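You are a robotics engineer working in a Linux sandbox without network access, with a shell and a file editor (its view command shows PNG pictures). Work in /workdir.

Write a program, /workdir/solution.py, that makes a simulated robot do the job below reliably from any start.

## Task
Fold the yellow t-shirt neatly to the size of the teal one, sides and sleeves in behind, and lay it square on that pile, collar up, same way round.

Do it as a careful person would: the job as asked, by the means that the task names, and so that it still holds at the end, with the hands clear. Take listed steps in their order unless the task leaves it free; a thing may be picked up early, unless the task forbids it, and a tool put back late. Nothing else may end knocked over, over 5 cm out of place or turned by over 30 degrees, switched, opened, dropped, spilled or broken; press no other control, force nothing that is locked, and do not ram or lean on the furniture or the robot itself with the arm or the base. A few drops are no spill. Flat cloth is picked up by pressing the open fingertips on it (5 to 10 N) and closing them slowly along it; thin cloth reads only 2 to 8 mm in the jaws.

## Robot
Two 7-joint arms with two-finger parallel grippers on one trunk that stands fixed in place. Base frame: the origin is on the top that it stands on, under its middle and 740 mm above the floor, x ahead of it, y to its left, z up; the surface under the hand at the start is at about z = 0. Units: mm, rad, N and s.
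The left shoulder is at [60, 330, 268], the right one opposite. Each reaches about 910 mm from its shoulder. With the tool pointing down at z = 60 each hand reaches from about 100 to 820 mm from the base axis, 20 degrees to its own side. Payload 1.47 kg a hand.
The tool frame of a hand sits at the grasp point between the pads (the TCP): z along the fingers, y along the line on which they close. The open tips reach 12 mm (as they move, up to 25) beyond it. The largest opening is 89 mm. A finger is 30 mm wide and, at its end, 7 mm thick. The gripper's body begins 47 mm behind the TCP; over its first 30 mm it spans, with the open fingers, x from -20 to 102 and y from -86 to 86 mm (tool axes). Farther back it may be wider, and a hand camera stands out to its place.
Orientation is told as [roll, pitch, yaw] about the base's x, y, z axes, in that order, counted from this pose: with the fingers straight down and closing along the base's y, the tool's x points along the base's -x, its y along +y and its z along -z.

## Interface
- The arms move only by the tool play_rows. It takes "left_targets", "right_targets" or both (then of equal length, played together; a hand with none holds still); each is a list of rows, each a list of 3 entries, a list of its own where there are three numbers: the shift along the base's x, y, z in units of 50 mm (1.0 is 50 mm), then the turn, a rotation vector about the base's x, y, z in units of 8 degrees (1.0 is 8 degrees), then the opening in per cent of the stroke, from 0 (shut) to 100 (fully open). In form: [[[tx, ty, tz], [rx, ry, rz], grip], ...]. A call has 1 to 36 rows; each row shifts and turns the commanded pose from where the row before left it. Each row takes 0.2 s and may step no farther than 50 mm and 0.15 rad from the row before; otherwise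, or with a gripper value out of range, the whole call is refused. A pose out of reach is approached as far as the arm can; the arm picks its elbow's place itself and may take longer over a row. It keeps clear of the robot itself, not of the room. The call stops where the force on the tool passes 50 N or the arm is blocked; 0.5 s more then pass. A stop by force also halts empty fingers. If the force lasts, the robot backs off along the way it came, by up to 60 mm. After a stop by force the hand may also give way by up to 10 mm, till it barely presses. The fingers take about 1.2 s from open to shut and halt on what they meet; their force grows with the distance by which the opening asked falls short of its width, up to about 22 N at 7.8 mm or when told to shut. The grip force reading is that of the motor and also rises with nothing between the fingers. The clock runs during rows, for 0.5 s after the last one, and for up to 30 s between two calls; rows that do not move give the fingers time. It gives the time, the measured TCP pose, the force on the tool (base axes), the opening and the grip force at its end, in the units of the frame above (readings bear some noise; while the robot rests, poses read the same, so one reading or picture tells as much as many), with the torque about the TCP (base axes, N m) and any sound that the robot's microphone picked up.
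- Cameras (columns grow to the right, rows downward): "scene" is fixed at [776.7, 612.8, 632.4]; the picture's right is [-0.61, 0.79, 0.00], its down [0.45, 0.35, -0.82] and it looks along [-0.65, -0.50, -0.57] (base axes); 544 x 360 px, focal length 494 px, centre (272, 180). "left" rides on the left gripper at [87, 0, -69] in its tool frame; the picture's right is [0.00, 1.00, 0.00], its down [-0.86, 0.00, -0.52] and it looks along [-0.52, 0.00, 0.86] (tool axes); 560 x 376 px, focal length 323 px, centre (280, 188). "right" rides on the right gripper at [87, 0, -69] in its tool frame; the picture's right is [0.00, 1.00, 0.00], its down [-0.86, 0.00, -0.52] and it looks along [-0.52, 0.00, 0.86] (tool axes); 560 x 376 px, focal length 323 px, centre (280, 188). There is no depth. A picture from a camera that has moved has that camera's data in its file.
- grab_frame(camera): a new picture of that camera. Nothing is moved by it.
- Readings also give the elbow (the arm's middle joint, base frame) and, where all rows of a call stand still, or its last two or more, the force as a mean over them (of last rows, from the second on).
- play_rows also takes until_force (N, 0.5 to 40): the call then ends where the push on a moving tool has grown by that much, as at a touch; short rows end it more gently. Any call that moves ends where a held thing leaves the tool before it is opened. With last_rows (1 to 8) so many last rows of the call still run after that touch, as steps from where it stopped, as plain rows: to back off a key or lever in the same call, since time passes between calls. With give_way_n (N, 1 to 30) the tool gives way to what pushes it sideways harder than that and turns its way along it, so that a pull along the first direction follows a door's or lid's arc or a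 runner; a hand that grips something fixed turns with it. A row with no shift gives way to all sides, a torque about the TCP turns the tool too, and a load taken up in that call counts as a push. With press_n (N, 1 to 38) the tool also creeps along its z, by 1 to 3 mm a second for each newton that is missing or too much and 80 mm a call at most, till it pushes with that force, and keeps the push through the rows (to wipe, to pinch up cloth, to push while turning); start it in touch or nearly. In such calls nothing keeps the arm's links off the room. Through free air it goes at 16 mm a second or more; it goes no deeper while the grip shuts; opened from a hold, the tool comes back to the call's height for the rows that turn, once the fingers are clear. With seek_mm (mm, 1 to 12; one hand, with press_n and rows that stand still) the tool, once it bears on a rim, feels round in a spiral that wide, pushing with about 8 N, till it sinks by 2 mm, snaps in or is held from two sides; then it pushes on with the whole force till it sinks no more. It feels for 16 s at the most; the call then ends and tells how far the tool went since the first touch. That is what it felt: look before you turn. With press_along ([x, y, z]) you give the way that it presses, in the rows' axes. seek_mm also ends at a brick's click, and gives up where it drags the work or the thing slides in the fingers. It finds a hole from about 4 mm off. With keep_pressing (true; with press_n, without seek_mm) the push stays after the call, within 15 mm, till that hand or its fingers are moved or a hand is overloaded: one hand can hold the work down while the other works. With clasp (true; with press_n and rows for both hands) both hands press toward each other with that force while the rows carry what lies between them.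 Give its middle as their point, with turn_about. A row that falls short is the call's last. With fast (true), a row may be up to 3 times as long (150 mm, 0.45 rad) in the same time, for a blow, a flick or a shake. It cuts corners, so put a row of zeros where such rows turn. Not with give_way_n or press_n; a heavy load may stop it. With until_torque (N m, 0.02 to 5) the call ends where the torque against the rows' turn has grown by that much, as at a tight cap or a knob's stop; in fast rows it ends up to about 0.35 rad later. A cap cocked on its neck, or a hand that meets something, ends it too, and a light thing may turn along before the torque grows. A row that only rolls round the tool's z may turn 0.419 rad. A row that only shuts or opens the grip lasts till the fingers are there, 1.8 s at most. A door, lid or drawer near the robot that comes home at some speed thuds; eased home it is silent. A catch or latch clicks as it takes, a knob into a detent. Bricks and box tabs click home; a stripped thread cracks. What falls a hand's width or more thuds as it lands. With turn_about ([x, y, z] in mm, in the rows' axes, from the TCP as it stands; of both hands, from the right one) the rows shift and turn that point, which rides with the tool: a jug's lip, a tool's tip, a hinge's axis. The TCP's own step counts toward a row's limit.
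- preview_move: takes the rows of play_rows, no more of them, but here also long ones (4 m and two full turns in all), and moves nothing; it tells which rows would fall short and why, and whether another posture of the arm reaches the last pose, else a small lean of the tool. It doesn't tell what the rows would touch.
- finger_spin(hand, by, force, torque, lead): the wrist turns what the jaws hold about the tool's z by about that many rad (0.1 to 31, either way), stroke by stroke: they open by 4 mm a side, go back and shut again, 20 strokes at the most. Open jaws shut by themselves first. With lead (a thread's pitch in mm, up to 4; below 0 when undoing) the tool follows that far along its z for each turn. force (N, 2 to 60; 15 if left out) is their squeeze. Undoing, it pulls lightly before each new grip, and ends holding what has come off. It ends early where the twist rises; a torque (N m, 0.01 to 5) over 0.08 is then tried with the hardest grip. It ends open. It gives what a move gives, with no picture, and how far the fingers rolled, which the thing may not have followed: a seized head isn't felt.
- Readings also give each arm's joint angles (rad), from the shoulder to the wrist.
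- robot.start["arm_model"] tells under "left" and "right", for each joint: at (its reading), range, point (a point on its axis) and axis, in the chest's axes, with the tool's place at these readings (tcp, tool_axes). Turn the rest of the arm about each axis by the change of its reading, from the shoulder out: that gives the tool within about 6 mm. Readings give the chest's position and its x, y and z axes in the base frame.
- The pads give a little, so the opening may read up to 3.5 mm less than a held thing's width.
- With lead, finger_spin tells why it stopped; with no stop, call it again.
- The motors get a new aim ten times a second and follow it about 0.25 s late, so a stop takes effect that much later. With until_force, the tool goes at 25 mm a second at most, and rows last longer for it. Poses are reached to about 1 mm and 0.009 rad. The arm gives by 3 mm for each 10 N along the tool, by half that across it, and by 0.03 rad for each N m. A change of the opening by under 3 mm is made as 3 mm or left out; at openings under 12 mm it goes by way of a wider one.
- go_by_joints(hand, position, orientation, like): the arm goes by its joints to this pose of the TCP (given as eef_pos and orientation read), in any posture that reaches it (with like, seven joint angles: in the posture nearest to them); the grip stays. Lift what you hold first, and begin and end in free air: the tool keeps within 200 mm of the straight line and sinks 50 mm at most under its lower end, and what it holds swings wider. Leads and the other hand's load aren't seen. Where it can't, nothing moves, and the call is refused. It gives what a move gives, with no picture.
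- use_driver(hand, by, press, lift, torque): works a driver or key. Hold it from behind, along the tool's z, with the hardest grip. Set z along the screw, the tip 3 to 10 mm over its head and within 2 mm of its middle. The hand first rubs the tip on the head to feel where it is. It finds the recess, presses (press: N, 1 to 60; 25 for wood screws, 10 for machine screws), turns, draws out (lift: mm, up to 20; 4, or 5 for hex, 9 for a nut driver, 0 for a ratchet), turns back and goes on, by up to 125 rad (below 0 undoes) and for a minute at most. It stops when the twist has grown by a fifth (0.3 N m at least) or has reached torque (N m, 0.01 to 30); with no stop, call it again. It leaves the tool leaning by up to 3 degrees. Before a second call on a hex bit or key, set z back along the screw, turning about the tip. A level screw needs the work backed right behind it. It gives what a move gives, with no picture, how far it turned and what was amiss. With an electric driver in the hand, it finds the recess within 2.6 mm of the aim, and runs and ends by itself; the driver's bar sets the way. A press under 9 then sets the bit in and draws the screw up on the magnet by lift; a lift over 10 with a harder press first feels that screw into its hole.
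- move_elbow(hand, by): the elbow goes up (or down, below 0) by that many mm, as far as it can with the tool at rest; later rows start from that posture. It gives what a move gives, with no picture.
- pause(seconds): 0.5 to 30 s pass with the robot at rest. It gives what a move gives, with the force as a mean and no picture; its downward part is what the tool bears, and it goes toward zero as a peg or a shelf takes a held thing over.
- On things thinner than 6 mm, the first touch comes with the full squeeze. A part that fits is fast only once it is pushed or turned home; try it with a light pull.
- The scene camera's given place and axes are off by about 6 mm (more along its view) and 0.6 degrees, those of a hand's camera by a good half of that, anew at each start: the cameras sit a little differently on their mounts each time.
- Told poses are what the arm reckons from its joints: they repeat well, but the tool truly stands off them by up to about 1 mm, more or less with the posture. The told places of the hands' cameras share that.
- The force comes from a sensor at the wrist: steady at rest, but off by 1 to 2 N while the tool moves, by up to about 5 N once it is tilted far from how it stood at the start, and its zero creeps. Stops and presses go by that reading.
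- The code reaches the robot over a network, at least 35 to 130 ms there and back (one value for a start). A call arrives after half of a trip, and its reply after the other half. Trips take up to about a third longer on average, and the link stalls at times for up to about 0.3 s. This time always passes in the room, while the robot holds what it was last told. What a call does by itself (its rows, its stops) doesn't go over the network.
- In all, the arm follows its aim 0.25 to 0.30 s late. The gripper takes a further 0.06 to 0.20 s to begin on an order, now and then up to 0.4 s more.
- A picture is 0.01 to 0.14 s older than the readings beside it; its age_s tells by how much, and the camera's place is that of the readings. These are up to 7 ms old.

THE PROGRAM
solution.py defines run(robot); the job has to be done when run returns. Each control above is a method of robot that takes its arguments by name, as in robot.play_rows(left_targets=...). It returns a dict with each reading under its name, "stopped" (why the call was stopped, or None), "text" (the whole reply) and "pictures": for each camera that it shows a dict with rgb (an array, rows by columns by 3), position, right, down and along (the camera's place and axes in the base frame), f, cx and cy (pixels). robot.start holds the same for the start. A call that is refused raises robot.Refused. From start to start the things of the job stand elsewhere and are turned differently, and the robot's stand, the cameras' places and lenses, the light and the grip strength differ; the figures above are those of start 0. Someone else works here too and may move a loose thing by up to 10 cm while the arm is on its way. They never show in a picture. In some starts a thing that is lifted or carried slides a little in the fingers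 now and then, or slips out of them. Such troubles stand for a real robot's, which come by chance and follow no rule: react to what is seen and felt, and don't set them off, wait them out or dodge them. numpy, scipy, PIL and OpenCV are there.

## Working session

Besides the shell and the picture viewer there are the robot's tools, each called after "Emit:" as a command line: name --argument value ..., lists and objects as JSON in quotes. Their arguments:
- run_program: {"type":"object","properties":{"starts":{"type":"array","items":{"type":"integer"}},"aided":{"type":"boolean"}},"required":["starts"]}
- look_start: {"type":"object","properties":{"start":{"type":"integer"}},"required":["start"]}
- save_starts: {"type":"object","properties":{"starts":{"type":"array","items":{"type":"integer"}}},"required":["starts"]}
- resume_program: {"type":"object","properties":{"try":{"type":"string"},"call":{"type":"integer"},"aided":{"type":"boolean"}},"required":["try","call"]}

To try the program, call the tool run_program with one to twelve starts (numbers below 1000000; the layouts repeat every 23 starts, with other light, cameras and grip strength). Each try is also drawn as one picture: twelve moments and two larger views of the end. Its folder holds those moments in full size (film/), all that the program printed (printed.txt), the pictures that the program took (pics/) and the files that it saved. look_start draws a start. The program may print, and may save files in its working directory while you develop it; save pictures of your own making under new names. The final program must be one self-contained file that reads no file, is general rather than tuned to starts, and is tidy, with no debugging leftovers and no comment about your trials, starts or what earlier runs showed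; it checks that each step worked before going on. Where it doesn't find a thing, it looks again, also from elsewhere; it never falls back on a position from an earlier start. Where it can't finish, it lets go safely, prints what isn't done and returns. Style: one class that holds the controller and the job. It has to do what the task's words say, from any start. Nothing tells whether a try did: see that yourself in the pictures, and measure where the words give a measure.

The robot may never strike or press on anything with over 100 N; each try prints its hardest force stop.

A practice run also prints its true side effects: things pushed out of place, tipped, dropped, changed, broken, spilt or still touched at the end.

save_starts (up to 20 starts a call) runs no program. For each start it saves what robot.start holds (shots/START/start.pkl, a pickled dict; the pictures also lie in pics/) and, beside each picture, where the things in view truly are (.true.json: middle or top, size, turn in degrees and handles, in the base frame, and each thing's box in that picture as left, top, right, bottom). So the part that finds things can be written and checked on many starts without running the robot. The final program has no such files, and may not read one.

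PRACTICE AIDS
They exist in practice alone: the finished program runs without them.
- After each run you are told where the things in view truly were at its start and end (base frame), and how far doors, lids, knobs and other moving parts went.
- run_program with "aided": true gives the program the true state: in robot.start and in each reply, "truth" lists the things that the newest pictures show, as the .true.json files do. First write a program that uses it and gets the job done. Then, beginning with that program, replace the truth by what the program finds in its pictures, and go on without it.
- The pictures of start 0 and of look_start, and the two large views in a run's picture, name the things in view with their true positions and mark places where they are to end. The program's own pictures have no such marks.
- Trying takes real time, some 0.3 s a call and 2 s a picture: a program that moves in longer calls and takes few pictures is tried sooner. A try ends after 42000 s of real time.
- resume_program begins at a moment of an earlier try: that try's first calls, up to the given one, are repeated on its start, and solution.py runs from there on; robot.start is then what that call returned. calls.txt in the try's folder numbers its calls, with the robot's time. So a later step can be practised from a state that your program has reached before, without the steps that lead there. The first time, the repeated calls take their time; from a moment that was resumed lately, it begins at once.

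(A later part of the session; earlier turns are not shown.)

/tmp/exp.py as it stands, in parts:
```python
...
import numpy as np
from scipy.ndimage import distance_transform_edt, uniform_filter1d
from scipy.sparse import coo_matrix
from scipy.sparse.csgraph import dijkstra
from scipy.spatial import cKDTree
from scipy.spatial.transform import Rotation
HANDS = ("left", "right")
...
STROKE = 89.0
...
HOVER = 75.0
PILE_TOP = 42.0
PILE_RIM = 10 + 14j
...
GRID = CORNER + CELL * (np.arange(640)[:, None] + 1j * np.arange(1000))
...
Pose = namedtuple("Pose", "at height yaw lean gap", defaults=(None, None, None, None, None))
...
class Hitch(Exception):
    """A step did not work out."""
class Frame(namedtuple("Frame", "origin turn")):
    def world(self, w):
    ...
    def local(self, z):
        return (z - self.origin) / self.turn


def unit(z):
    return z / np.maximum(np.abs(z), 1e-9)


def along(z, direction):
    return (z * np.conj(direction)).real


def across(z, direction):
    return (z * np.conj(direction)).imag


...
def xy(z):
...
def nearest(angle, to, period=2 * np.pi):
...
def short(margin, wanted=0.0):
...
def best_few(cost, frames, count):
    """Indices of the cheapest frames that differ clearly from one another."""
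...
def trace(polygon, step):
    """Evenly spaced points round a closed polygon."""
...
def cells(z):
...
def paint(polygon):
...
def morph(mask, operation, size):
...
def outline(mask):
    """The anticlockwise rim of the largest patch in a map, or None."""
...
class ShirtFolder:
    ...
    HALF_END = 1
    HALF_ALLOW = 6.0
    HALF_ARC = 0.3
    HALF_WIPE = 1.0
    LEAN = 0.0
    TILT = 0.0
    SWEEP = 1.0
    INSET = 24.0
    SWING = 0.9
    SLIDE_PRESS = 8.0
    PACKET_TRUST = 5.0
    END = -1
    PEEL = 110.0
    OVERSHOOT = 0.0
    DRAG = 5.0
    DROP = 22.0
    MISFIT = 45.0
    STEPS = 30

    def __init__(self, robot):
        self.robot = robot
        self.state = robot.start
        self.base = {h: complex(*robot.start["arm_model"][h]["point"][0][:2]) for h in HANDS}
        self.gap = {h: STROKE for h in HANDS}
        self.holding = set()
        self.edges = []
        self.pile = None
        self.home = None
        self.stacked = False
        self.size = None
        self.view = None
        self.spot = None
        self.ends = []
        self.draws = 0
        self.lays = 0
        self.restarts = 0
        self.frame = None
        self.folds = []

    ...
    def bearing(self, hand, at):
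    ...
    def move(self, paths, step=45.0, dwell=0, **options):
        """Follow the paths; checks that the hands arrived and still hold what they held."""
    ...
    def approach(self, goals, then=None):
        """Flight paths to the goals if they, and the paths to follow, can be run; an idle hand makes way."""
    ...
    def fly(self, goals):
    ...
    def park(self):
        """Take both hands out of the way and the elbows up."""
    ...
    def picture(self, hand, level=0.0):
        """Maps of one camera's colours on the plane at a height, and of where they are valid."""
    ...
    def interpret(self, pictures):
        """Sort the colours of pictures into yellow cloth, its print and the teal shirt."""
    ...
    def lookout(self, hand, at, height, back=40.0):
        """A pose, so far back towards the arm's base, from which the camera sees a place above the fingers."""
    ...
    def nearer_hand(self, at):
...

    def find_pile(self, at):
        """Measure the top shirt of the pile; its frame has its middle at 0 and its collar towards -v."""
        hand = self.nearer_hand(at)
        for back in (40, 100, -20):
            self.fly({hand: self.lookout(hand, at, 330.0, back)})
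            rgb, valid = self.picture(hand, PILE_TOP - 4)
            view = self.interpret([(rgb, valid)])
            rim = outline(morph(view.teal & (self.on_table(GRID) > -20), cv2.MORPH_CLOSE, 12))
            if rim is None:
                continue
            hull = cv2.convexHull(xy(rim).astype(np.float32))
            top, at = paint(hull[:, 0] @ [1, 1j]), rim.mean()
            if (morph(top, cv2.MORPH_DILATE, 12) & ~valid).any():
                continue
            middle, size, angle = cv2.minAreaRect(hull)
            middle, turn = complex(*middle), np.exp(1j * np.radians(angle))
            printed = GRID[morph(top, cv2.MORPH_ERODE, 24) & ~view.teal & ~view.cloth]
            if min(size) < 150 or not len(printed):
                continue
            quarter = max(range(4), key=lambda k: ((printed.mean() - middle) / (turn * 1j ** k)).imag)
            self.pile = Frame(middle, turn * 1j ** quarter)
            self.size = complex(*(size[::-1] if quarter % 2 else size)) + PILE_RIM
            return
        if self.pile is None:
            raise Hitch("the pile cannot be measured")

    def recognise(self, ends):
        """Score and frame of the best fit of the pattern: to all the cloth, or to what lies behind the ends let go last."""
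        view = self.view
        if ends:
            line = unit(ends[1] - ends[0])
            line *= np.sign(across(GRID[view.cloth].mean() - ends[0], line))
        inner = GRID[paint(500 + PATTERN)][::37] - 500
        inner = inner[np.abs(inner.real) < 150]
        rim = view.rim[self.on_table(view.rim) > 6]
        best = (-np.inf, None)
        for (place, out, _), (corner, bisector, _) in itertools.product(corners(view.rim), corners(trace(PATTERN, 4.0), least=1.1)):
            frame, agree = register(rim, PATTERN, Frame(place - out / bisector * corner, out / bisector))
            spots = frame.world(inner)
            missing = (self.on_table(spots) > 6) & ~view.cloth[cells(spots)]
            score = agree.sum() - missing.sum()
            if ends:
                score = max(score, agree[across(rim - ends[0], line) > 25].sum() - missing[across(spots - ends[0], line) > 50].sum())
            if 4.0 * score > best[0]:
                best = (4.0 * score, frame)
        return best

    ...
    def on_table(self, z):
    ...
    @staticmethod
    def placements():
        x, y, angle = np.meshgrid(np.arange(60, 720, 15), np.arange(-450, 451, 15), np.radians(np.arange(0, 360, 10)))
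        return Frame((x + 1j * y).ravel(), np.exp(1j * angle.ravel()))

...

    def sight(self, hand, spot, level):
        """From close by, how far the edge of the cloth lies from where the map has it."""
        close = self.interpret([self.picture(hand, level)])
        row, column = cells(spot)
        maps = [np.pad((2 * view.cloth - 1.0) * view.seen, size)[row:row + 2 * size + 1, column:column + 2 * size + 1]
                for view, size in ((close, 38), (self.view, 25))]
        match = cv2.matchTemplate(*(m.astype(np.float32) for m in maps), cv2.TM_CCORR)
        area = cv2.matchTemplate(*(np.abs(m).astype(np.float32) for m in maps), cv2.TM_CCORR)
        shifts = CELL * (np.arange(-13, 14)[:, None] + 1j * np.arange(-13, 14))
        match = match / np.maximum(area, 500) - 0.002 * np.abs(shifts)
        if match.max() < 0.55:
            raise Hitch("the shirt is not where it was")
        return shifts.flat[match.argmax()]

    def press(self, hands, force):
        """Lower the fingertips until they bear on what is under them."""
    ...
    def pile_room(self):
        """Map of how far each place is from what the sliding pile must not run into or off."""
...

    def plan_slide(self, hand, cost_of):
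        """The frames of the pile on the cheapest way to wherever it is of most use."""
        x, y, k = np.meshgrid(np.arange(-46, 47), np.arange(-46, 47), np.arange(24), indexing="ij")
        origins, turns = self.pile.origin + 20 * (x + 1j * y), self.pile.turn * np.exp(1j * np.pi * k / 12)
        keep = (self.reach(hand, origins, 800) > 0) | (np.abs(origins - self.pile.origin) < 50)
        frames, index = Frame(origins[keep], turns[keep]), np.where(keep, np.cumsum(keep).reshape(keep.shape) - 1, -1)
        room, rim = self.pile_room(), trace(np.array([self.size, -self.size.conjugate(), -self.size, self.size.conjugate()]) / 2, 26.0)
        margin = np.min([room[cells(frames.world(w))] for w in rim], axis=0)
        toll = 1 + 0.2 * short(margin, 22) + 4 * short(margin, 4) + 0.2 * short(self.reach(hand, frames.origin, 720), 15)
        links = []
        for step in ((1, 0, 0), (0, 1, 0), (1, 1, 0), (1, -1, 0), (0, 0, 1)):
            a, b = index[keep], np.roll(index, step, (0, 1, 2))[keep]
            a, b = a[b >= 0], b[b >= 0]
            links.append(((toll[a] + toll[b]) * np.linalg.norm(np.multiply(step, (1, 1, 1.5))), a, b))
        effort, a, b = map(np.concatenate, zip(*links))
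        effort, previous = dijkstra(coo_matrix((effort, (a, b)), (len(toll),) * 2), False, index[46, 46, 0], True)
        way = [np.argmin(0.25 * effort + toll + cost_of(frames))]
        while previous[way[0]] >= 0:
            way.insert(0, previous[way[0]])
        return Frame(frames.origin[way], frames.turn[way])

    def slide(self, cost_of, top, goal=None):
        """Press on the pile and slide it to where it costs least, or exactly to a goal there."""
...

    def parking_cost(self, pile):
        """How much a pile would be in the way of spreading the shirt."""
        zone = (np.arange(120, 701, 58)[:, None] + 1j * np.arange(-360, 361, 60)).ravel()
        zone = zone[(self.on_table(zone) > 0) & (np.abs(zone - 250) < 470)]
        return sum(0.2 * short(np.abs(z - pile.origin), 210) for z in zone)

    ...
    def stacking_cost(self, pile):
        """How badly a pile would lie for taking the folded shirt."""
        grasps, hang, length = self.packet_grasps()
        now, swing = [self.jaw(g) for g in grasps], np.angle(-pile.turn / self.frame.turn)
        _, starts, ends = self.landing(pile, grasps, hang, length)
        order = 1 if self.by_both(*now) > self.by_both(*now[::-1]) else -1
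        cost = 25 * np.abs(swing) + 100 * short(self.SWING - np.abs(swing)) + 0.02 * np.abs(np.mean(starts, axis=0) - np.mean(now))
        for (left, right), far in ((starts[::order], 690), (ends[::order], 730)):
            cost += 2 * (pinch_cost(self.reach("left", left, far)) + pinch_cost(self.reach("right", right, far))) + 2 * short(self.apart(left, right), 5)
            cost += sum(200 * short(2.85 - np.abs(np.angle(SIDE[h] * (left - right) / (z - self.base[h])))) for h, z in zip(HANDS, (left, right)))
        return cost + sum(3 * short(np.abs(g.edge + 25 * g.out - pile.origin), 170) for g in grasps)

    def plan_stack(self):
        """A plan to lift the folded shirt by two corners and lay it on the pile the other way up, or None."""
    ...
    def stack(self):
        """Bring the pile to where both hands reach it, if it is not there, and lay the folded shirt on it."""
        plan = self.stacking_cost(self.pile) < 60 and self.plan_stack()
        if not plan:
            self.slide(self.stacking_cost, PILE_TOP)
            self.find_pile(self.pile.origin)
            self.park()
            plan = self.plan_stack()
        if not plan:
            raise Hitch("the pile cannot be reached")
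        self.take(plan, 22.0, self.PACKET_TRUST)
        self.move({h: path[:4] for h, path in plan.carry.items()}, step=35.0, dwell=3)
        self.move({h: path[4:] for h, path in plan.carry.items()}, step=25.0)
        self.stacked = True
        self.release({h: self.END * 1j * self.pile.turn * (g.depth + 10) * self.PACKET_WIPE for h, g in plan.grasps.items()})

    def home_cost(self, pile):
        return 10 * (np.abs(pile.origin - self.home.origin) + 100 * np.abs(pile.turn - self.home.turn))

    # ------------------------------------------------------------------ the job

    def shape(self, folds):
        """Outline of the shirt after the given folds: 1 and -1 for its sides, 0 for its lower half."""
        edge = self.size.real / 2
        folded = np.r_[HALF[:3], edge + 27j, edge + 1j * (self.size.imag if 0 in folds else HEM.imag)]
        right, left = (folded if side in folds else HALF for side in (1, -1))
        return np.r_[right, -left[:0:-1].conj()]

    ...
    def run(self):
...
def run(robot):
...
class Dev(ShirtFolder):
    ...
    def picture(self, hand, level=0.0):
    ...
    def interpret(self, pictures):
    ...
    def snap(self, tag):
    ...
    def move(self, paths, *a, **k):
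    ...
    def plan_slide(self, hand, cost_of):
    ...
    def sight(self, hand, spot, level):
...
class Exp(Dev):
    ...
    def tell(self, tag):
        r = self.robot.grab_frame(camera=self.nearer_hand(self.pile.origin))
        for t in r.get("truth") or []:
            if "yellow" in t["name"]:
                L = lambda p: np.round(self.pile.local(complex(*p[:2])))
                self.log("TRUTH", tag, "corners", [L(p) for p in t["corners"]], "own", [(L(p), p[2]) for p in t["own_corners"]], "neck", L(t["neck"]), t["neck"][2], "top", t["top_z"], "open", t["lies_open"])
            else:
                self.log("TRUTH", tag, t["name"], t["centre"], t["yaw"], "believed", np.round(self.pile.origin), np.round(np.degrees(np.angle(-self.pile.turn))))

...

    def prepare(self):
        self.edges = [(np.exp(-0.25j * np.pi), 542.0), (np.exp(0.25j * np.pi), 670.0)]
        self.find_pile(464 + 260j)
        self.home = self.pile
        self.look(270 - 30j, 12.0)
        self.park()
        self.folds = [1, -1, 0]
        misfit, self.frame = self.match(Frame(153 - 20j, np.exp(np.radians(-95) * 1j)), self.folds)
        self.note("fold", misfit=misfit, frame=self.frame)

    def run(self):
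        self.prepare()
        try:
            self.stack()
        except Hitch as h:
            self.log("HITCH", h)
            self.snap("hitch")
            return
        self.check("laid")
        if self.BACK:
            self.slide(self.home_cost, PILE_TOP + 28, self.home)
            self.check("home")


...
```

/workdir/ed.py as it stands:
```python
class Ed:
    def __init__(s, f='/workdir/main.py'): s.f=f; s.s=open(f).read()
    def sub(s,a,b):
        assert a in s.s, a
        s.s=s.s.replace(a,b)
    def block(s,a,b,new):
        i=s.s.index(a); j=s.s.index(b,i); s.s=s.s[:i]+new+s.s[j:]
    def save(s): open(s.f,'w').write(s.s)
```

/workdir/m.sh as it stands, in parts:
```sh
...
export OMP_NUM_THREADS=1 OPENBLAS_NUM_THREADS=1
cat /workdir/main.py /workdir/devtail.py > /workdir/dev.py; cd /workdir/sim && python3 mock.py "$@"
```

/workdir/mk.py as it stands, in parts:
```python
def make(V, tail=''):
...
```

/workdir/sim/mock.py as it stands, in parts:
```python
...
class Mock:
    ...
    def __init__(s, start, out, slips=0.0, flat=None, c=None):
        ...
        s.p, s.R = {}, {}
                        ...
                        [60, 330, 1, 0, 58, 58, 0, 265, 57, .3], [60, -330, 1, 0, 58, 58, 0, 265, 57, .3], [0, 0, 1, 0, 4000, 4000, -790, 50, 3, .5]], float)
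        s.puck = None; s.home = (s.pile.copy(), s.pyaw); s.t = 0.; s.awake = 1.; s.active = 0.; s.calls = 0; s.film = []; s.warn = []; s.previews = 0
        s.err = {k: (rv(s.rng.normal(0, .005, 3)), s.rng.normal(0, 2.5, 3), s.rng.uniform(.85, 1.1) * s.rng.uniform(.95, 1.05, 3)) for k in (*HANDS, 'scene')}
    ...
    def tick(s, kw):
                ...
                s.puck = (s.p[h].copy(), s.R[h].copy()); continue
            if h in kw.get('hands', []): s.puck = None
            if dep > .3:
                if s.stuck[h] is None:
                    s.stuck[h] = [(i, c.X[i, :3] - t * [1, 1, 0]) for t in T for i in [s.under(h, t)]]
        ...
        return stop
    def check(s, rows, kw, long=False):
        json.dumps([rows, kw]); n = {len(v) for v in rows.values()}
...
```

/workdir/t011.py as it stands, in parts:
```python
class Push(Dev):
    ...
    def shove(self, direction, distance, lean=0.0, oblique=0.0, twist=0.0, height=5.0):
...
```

View /tmp/s.png

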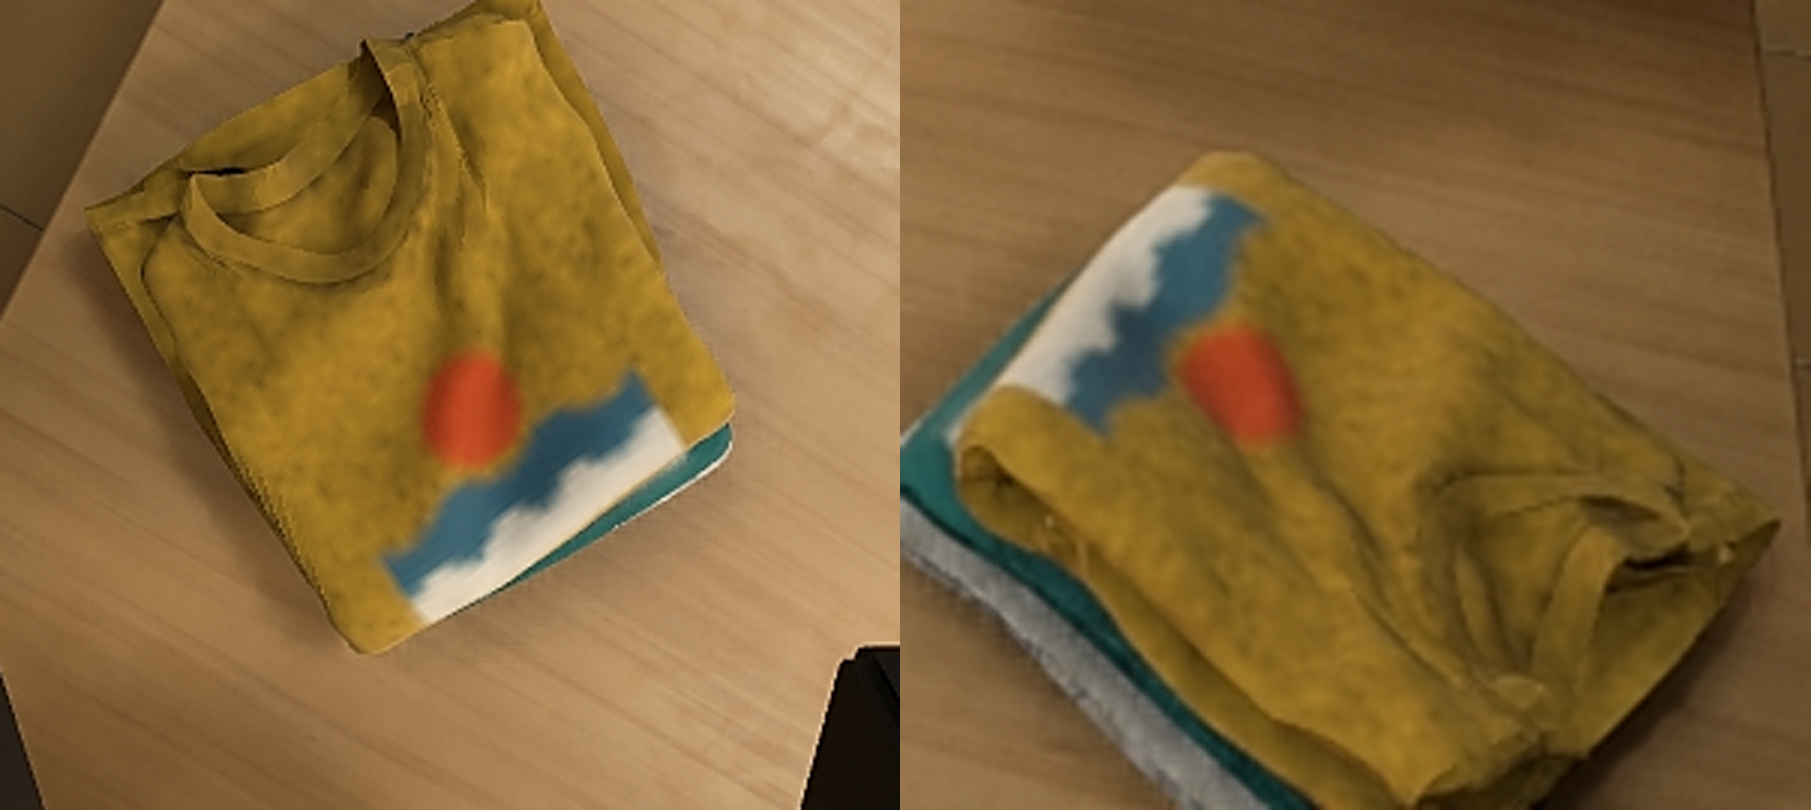

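```bash
cd /workdir && python3 - <<'E'
from ed import Ed
e=Ed()
e.sub("from scipy.ndimage import distance_transform_edt, uniform_filter1d\nfrom scipy.sparse import coo_matrix\nfrom scipy.sparse.csgraph import dijkstra\n","from scipy.ndimage import distance_transform_edt\n")
e.sub('''        return (z - self.origin) / self.turn

''','''        return (z - self.origin) / self.turn

    def pick(self, index):
        return Frame(self.origin[index], self.turn[index])

    def advanced(self, shift, angle):
        """This frame after a steady motion, given in its own axes."""
        return Frame(self.world(shift * np.exp(0.5j * angle) * np.sinc(angle / 2 / np.pi)), self.turn * np.exp(1j * angle))

    def motion_to(self, goal):
        angle = np.angle(goal.turn / self.turn)
        return self.local(goal.origin) * np.exp(-0.5j * angle) / np.sinc(angle / 2 / np.pi), angle

''')
e.sub('''        self.stacked = False
''','''        self.stacked = False
        self.seat = None
''')
e.sub('''    def placements():
        x, y, angle = np.meshgrid(np.arange(60, 720, 15), np.arange(-450, 451, 15), np.radians(np.arange(0, 360, 10)))''',
'''    def placements(step=15, side=450):
        x, y, angle = np.meshgrid(np.arange(60, 750, step), np.arange(-side, side + 1, step), np.radians(np.arange(0, 360, 10)))''')
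e.block("    def find_pile(self, at):","    def recognise(",'''    def top_shirt(self, at):
        """Frame, size and outline of the top shirt of the pile, or None; its middle is at 0, its collar towards -v."""
        hand = self.nearer_hand(at)
        for back in (40, 100, -20):
            self.fly({hand: self.lookout(hand, at, 330.0, back)})
            view = self.interpret([self.picture(hand, PILE_TOP + (12 if self.stacked else -4))])
            plain = view.cloth & ~view.ink if self.stacked else view.teal & (self.on_table(GRID) > -20)
            rim = outline(morph(plain, cv2.MORPH_CLOSE, 12))
            if rim is None:
                continue
            hull = cv2.convexHull(xy(rim).astype(np.float32))
            top, at = paint(hull[:, 0] @ [1, 1j]), rim.mean()
            printed = GRID[morph(top, cv2.MORPH_ERODE, 24) & ~plain & ~(view.cloth & ~view.ink)]
            middle, size, angle = cv2.minAreaRect(hull)
            if (morph(top, cv2.MORPH_DILATE, 12) & ~view.seen).any() or min(size) < 150 or not len(printed):
                continue
            middle, turn = complex(*middle), np.exp(1j * np.radians(angle))
            quarter = max(range(4), key=lambda k: ((printed.mean() - middle) / (turn * 1j ** k)).imag)
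            return Frame(middle, turn * 1j ** quarter), complex(*(size[::-1] if quarter % 2 else size)), view
        return None

    def find_pile(self, at):
        found = self.top_shirt(at)
        if found is None and self.pile is None:
            raise Hitch("the pile cannot be measured")
        if found and self.stacked:
            self.pile = found[0].advanced(*self.seat)
        elif found:
            self.pile, self.size = found[0], found[1] + PILE_RIM

''')
e.block("    def plan_slide(self, hand, cost_of):","    def parking_cost(",'''    def pile_margin(self, room, pile):
        rim = trace(np.array([self.size, -self.size.conjugate(), -self.size, self.size.conjugate()]) / 2, 26.0)
        return np.min([room[cells(pile.world(w))] for w in rim], axis=0)

    def pusher(self, shift, angle):
        """Which way and where two fingertips push the pile for a motion, in its own axes, and how unsure that is."""
        way = 1j ** np.rint(np.angle(shift) / (np.pi / 2))
        depth, width = (np.abs(along(self.size, direction)) / 2 for direction in (way, 1j * way))
        forward = np.maximum(along(shift, way), 1.0)
        slant = across(shift, way) / forward
        centre = -depth * slant - self.GYRATION ** 2 * angle / forward
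        offset = np.clip(centre, 72 - width, width - 72)
        return way, way * (1j * offset - depth), short(26 - np.abs(centre - offset)) + 100 * short(0.45 - np.abs(slant))

    def leg_cost(self, room, start, goal):
        """Cost of moving the pile in one go, for either hand: pressed on from above, or pushed once it is loaded."""
        shift, angle = start.motion_to(goal)
        frames = [start.advanced(shift * share, angle * share) for share in np.linspace(0, 1, 8)]
        margins = np.array([self.pile_margin(room, frame) for frame in frames[1:]])
        cost = 8 + 0.02 * np.abs(shift) + 4 * np.abs(angle) + np.mean(4 * short(margins, 4) + 0.3 * short(margins, 22), axis=0)
        places = [frame.origin for frame in frames]
        if self.stacked:
            way, contact, doubt = self.pusher(shift, angle)
            places = [frames[0].world(contact - 45 * way)] + [frame.world(contact - 15 * way) for frame in frames]
            cost = cost + 0.5 * np.minimum(doubt, 150) * (1 + np.abs(shift) / 150) + short(np.min([room[cells(z)] for z in places], axis=0), 50)
        reach = np.array([np.min([self.reach(hand, z, 690 if self.stacked else 740) for z in places], axis=0) for hand in HANDS])
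        return cost + 0.5 * short(reach, 10) + 3 * short(reach, -25)

    def plan_legs(self, room, goal):
        """Cost of the best way of one or two legs to a goal for the pile, and a few first legs with their hands."""
        vias = self.placements(40, 880)
        vias = vias.pick(self.pile_margin(room, vias) > 4)
        vias = Frame(np.r_[goal.origin, vias.origin], np.r_[goal.turn, vias.turn])
        cost = self.leg_cost(room, self.pile, vias) + np.r_[0, 0.8 * self.leg_cost(room, vias, goal).min(axis=0)[1:] + 2]
        cost[:, 1:] += 100 * (np.abs(vias.origin[1:] - self.pile.origin) + 100 * np.abs(vias.turn[1:] - self.pile.turn) < 60)
        return cost.min(), [(HANDS[cost[:, k].argmin()], vias.pick(k)) for k in best_few(cost.min(axis=0), vias, 5)]

    def drag_pile(self, hand, frames):
        """Press on the pile and lead it through some frames; False if the arm cannot."""
        outs = frames.origin - self.base[hand]
        far = np.abs(outs).argmax()
        places = frames.world(-unit(outs[far]) / frames.turn[far] * np.clip(abs(outs[far]) - 690, 0, 35))
        bearings = np.unwrap(self.bearing(hand, places))
        twists = np.unwrap(np.angle(frames.turn)) - bearings
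        path = [Pose(at, PILE_TOP - 12, yaw, 0j, STROKE) for at, yaw in zip(places, bearings + twists - (twists.max() + twists.min()) / 2)]
        flight = self.approach({hand: path[0]._replace(height=HOVER + 15)}, {hand: path})
        if flight is None:
            return False
        self.move(flight)
        self.move({hand: [Pose(height=PILE_TOP - 8, lean=0j)]}, step=25.0)
        self.press([hand], self.SLIDE_PRESS)
        self.move({hand: [p._replace(height=None) for p in path[1:]]}, step=30.0, dwell=1, press_n=self.SLIDE_PRESS)
        self.move({hand: [Pose(height=HOVER + 25)]})
        return True

    def push_pile(self, hand, frames, way, contact):
        """Push the foot of the pile through some frames with two leaning fingertips; False if the arm cannot."""
        frames = frames.pick([0, *range(len(frames.origin)), -1])
        backs = np.r_[32, np.zeros(len(frames.origin) - 2), 25]
        for lean, camera in ((0.42, -1), (0.5, 1), (0.22, -1), (0.0, -1)):
            places = frames.world(contact - way * (backs + 11 - 15 * lean))
            yaws = np.unwrap(np.angle(camera * way * frames.turn))
            yaws += nearest(yaws.mean(), self.bearing(hand, places).mean()) - yaws.mean()
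            path = [Pose(at, 15 * lean - 8, yaw, lean * way * turn, STROKE) for at, yaw, turn in zip(places, yaws, frames.turn)]
            path.append(path[-1]._replace(height=HOVER + 35))
            flight = np.abs(yaws - self.bearing(hand, places)).max() < 2.95 and self.approach({hand: path[0]._replace(height=HOVER + 35)}, {hand: path})
            if flight:
                self.move(flight)
                self.move({hand: path}, step=28.0)
                return True
        return False

    def move_pile(self, goal, good_enough):
        """Slide the pile towards a goal, looking after each leg, until it lies well enough."""
        for _ in range(8):
            if good_enough():
                return
            for hand, via in self.plan_legs(self.pile_room(), goal)[1]:
                shift, angle = self.pile.motion_to(via)
                shares = np.linspace(0, 1, int(abs(shift) / 55 + abs(angle) / 0.26) + 2)
                frames = self.pile.advanced(shift * shares, angle * shares)
                if self.push_pile(hand, frames, *self.pusher(shift, angle)[:2]) if self.stacked else self.drag_pile(hand, frames):
                    self.pile = via
                    self.find_pile(via.origin)
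                    break
        if not good_enough():
            raise Hitch("the pile does not go where it should")

    def place_pile(self, cost_of, spare):
        """Slide the pile to where it is of most use, unless it lies nearly as well as that."""
        room, places = self.pile_room(), self.placements(20, 800)
        places = places.pick(self.pile_margin(room, places) > 14)
        cost = cost_of(places) + 0.03 * np.abs(places.origin - self.home.origin) + 14 * np.abs(np.angle(places.turn / self.home.turn))
        cost += 0.5 * short(self.pile_margin(room, places), 30)
        if cost_of(self.pile) > cost_of(places.pick(cost.argmin())) + spare:
            goal = places.pick(min(best_few(cost, places, 4), key=lambda k: cost[k] + self.plan_legs(room, places.pick(k))[0]))
            self.move_pile(goal, lambda: cost_of(self.pile) < cost_of(goal) + spare)

    def at_home(self):
        return abs(self.pile.origin - self.home.origin) < 24 and abs(self.pile.turn - self.home.turn) < 0.2

''')
e.sub('''        plan = self.stacking_cost(self.pile) < 60 and self.plan_stack()
        if not plan:
            self.slide(self.stacking_cost, PILE_TOP)
            self.find_pile(self.pile.origin)
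            self.park()
            plan = self.plan_stack()
        if not plan:
''','''        for spare in (25, 5):
            self.place_pile(self.stacking_cost, spare)
            self.park()
            plan = self.plan_stack()
            if plan:
                break
        else:
''')
e.block("    def home_cost(self, pile):","    # ------------------------------------------------------------------ the job","")
e.sub("    SWING = 0.9\n","    SWING = 0.9\n    GYRATION = 125.0\n")
e.sub("cost = 25 * np.abs(swing) +","cost = 8 * np.abs(swing) +")
e.save()

e=Ed('/workdir/devtail.py')
e.block("    def plan_slide(","    def sight(",'''    def plan_legs(self, room, goal):
        t = time.time()
        cost, legs = super().plan_legs(room, goal)
        show = lambda f: f"{np.round(f.origin)}/{np.degrees(np.angle(-f.turn)):.0f}"
        self.log(f"  legs {show(self.pile)} -> {show(goal)} cost {cost:.0f} via {legs[0][0]} {show(legs[0][1])} {time.time() - t:.1f}s")
        return cost, legs

''')
e.save()
e=Ed('/workdir/t012.py')
e.sub("np.round(self.pile.local(complex(*p[:2])))","complex(np.round(self.pile.local(complex(*p[:2]))))")
e.sub('''            self.slide(self.home_cost, PILE_TOP + 28, self.home)
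''','''            found = self.top_shirt(self.pile.origin)
            self.seat = found[0].motion_to(self.pile)
            self.log("seat", self.seat, found[1])
            self.move_pile(self.home, self.at_home)
''')
e.sub('''    def prepare(self):''','''    def push_pile(self, *a):
        done = super().push_pile(*a)
        if done:
            self.snap("pushed")
        return done

    def find_pile(self, at):
        super().find_pile(at)
        self.tell("found")

    def prepare(self):''')
e.save()
e=Ed('/workdir/sim/mock.py')
e.sub('''            if h in kw.get('hands', []): s.puck = None
''','''            if h in kw.get('hands', []): s.puck = None
            if want > 80 and min(t[2] for t in T) < 22 and s.shove(h, T): continue
''')
e.sub('''    def check(s, rows, kw, long=False):''','''    def shove(s, h, T):
        c = s.c; hit = False; old = (s.pile.copy(), s.pyaw); on = c.X[:, 2].mean() > 35 and np.linalg.norm(c.X[:, :2].mean(0) - s.pile) < 100
        for it in range(4):
            for n, t in enumerate(T):
                z = complex(*(t[:2] - s.pile)) / np.exp(1j * s.pyaw); a, b = 94 + 11 - abs(z.real), 114 + 11 - abs(z.imag)
                if min(a, b) <= 0: s.touch.pop((h, n), None); continue
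                nrm = np.sign(z.real) if a < b else 1j * np.sign(z.imag); z0 = s.touch.setdefault((h, n), z + nrm * min(a, b)); d = (z - z0) / -nrm
                d = complex(min(a, b), np.clip(d.imag, -min(a, b), min(a, b))) * -nrm; w = (np.conj(z) * d).imag / (s.gyr ** 2 + abs(z) ** 2); v = (d - 1j * w * z) * np.exp(1j * s.pyaw)
                s.pile = s.pile + [v.real, v.imag]; s.pyaw += w; hit = True; s.touch[h, n] = complex(*(t[:2] - s.pile)) / np.exp(1j * s.pyaw)
        if hit:
            a = s.pyaw - old[1]; M = np.array([[np.cos(a), -np.sin(a)], [np.sin(a), np.cos(a)]]); s.pu = M @ s.pu; s.pv = M @ s.pv; c.O[1, :4] = [*s.pile, *s.pu]
            if on: c.X[:, :2] = (c.X[:, :2] - old[0]) @ M.T + s.pile
            if not (abs((s.pile - s.tc) @ s.tu) < s.th[0] - 50 and abs((s.pile - s.tc) @ s.tv) < s.th[1] - 50) and 'edge' not in s.warn: s.warn.append('edge')
        return hit
    def check(s, rows, kw, long=False):''')
e.sub("s.puck = None; s.home =","s.touch = {}; s.gyr = s.rng.uniform(90, 150); s.puck = None; s.home =")
e.save()
E
cat > /tmp/pk.py <<'E'
import sys; sys.path.insert(0,'/workdir/sim'); sys.path.insert(0,'/workdir')
import os; os.chdir('/workdir'); import mk, numpy as np
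mk.make({'all':eval(sys.argv[1])}, 't012.py')
src=open('solution.py').read()+'''
_st=Exp.stack
def st(self):
    _st(self); m=self.robot.robot; m.fake(m.pile[0]+1j*m.pile[1], -np.exp(1j*m.pyaw), 44, True)
Exp.stack=st
'''
open('/tmp/exp.py','w').write(src)
import mock
old=mock.Mock.__init__
def fake(s,o,turn,z0,up):
    c=s.c; u,v=c.uv[:,0].copy(),c.uv[:,1].copy(); z=np.full(len(u),2.1)
    for sd,dz in ((1,4),(-1,8)):
        m=sd*u>97; u[m]=sd*2*97-u[m]; z[m]+=dz
    m=v>232; v[m]=464-v[m]; z[m]=22-z[m]+2
    if up: u=-u; z=24-z; v-=116
    w=o+turn*(u+1j*v); c.X[:,0],c.X[:,1],c.X[:,2]=w.real,w.imag,z+z0; c.U[:]=0; s.awake=0
    if up: c.step=lambda: None
def init(s,*a,**k):
    old(s,*a,**k); s.fake(153-20j,np.exp(np.radians(-95)*1j),0,False)
mock.Mock.__init__=init; mock.Mock.fake=fake
print(mock.run(21,src='/tmp/exp.py',flat=(300,0,0,-1),film=False))
E
python3 /tmp/pk.py "dict(END=-1,TILT=.12,PACKET_GRASP=(55,70),PACKET_WIPE=.8,OVERSHOOT=-8)"; cut -c1-200 /tmp/mock/start21/log.txt | grep -v "find_pile\|/fly\|/park"
```

```text
21 L21 FAIL t=55 act=13 prev=7 wall=12 {'off': [31, -139], 'edges': [-26.0, -14.0, -90.0, -113.0], 'neck': [-31, -67], 'top': 98, 'red': 0, 'fill': 0.66} |  | ['54 right: stretched or joint at its end [0.78, 1.25, -0.0, 0.32, 0.0, 1.56, 2.22] short by 4 mm [551. 319. 107.] [571. 174. 107.]']
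variant END -1
variant TILT 0.12
variant PACKET_GRASP (55, 70)
variant PACKET_WIPE 0.8
variant OVERSHOOT -8
  pile (464+265j) yaw 56 size (199+244j) edges [(-45, 542.0), (45, 670.0)]
NOTE 1 fold misfit=12.46 at (153-11j) -5
  legs (464+265j)/56 -> (460+220j)/-90 cost 19 via left (460+220j)/-90 0.0s
  legs (464+265j)/56 -> (540+100j)/-70 cost 22 via left (540+100j)/-70 0.0s
  legs (464+265j)/56 -> (560+120j)/-90 cost 28 via left (540+160j)/50 0.0s
  legs (464+265j)/56 -> (500+180j)/-100 cost 22 via left (500+180j)/-100 0.0s
  legs (464+265j)/56 -> (460+220j)/-90 cost 19 via left (460+220j)/-90 0.0s
  #13 [1|18.3] place_pile/move_pile/drag_pile n=13 L[464, 265, 114] F[0, 0, 0] w89.0/0 R[259, -568, 324] F[0, 0, 0] w89.0/0
  #14 [1|19.4] place_pile/move_pile/drag_pile n=3 L[464, 265, 58] F[0, 0, 0] w89.0/0
  #15 [1|20.7] stack/place_pile/move_pile/drag_pile/press n=4 L[464, 265, 52] F[0, 0, 8] w89.0/0
  #16 [1|25.8] place_pile/move_pile/drag_pile n=23 L[460, 220, 52] F[0, 0, 8] w89.0/0
  #17 [1|26.7] place_pile/move_pile/drag_pile n=2 L[460, 220, 124] F[0, 0, 0] w89.0/0
  pile (468+235j) yaw -83 size (200+244j) edges [(-45, 542.0), (45, 670.0)]
  #27 [1|38.1] stack/stack/take n=16 L[198, 58, 99] F[0, 0, 0] w70.0/0 R[185, -87, 99] F[0, 0, 0] w70.9/0
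  sight left (184+59j) (-6-4j)
  sight right (171-86j) (-12-14j)
  #30 [2|39.6] stack/stack/take n=4 L[194, 55, 46] F[0, 0, 0] w70.0/0 R[181, -91, 46] F[0, 0, 0] w70.9/0
  #31 [2|40.9] stack/stack/take/pinch/press n=4 L[194, 55, 23] F[0, 0, 0] w70.0/0 R[181, -91, 23] F[0, 0, 0] w70.9/0
  #32 [2|42.2] stack/stack/take/pinch/press n=4 L[194, 55, 20] F[0, 0, 7] w70.0/0 R[181, -91, 20] F[0, 0, 7] w70.9/0
  #33 [4|44.1] st/stack/stack/take/pinch n=7 L[225, 53, 26] F[0, -3, 7] w6.2/20 R[213, -94, 26] F[0, 3, 7] w6.9/20
  #34 [5|45.8] st/stack/stack n=6 L[342, 46, 178] F[0, -2, 0] w6.2/20 R[329, -100, 178] F[0, 2, 0] w6.9/20
  #36 [6|48.8] st/stack/stack n=12 L[333, 291, 255] F[0, -2, 0] w6.2/20 R[352, 146, 255] F[0, 2, 0] w6.9/20
  #38 [8|51.2] st/stack/stack n=9 L[466, 308, 138] F[0, -2, 0] w6.2/20 R[484, 163, 138] F[0, 2, 0] w6.9/20
  #40 [10|52.4] st/stack/stack n=3 L[501, 313, 88] F[0, -2, 0] w6.2/20 R[519, 168, 88] F[0, 2, 0] w6.9/20
  #42 [11|53.4] stack/release/release n=2 L[501, 313, 88] F[0, 0, 0] w30.0/0 R[519, 168, 88] F[0, 0, 14] w30.0/0
  #43 [12|54.5] stack/release/release n=5 L[552, 319, 115] F[0, 0, 0] w30.0/0 R[572, 174, 115] F[0, 0, 0] w30.0/0 STOP blocked: right: stretched or joint at its end [0.78, 1.25, -0.0, 0.32, 0.0, 1.56,
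HITCH blocked: right: stretched or joint at its end [0.78, 1.25, -0.0, 0.32, 0.0, 1.56, 2.22] short by 4 mm
```

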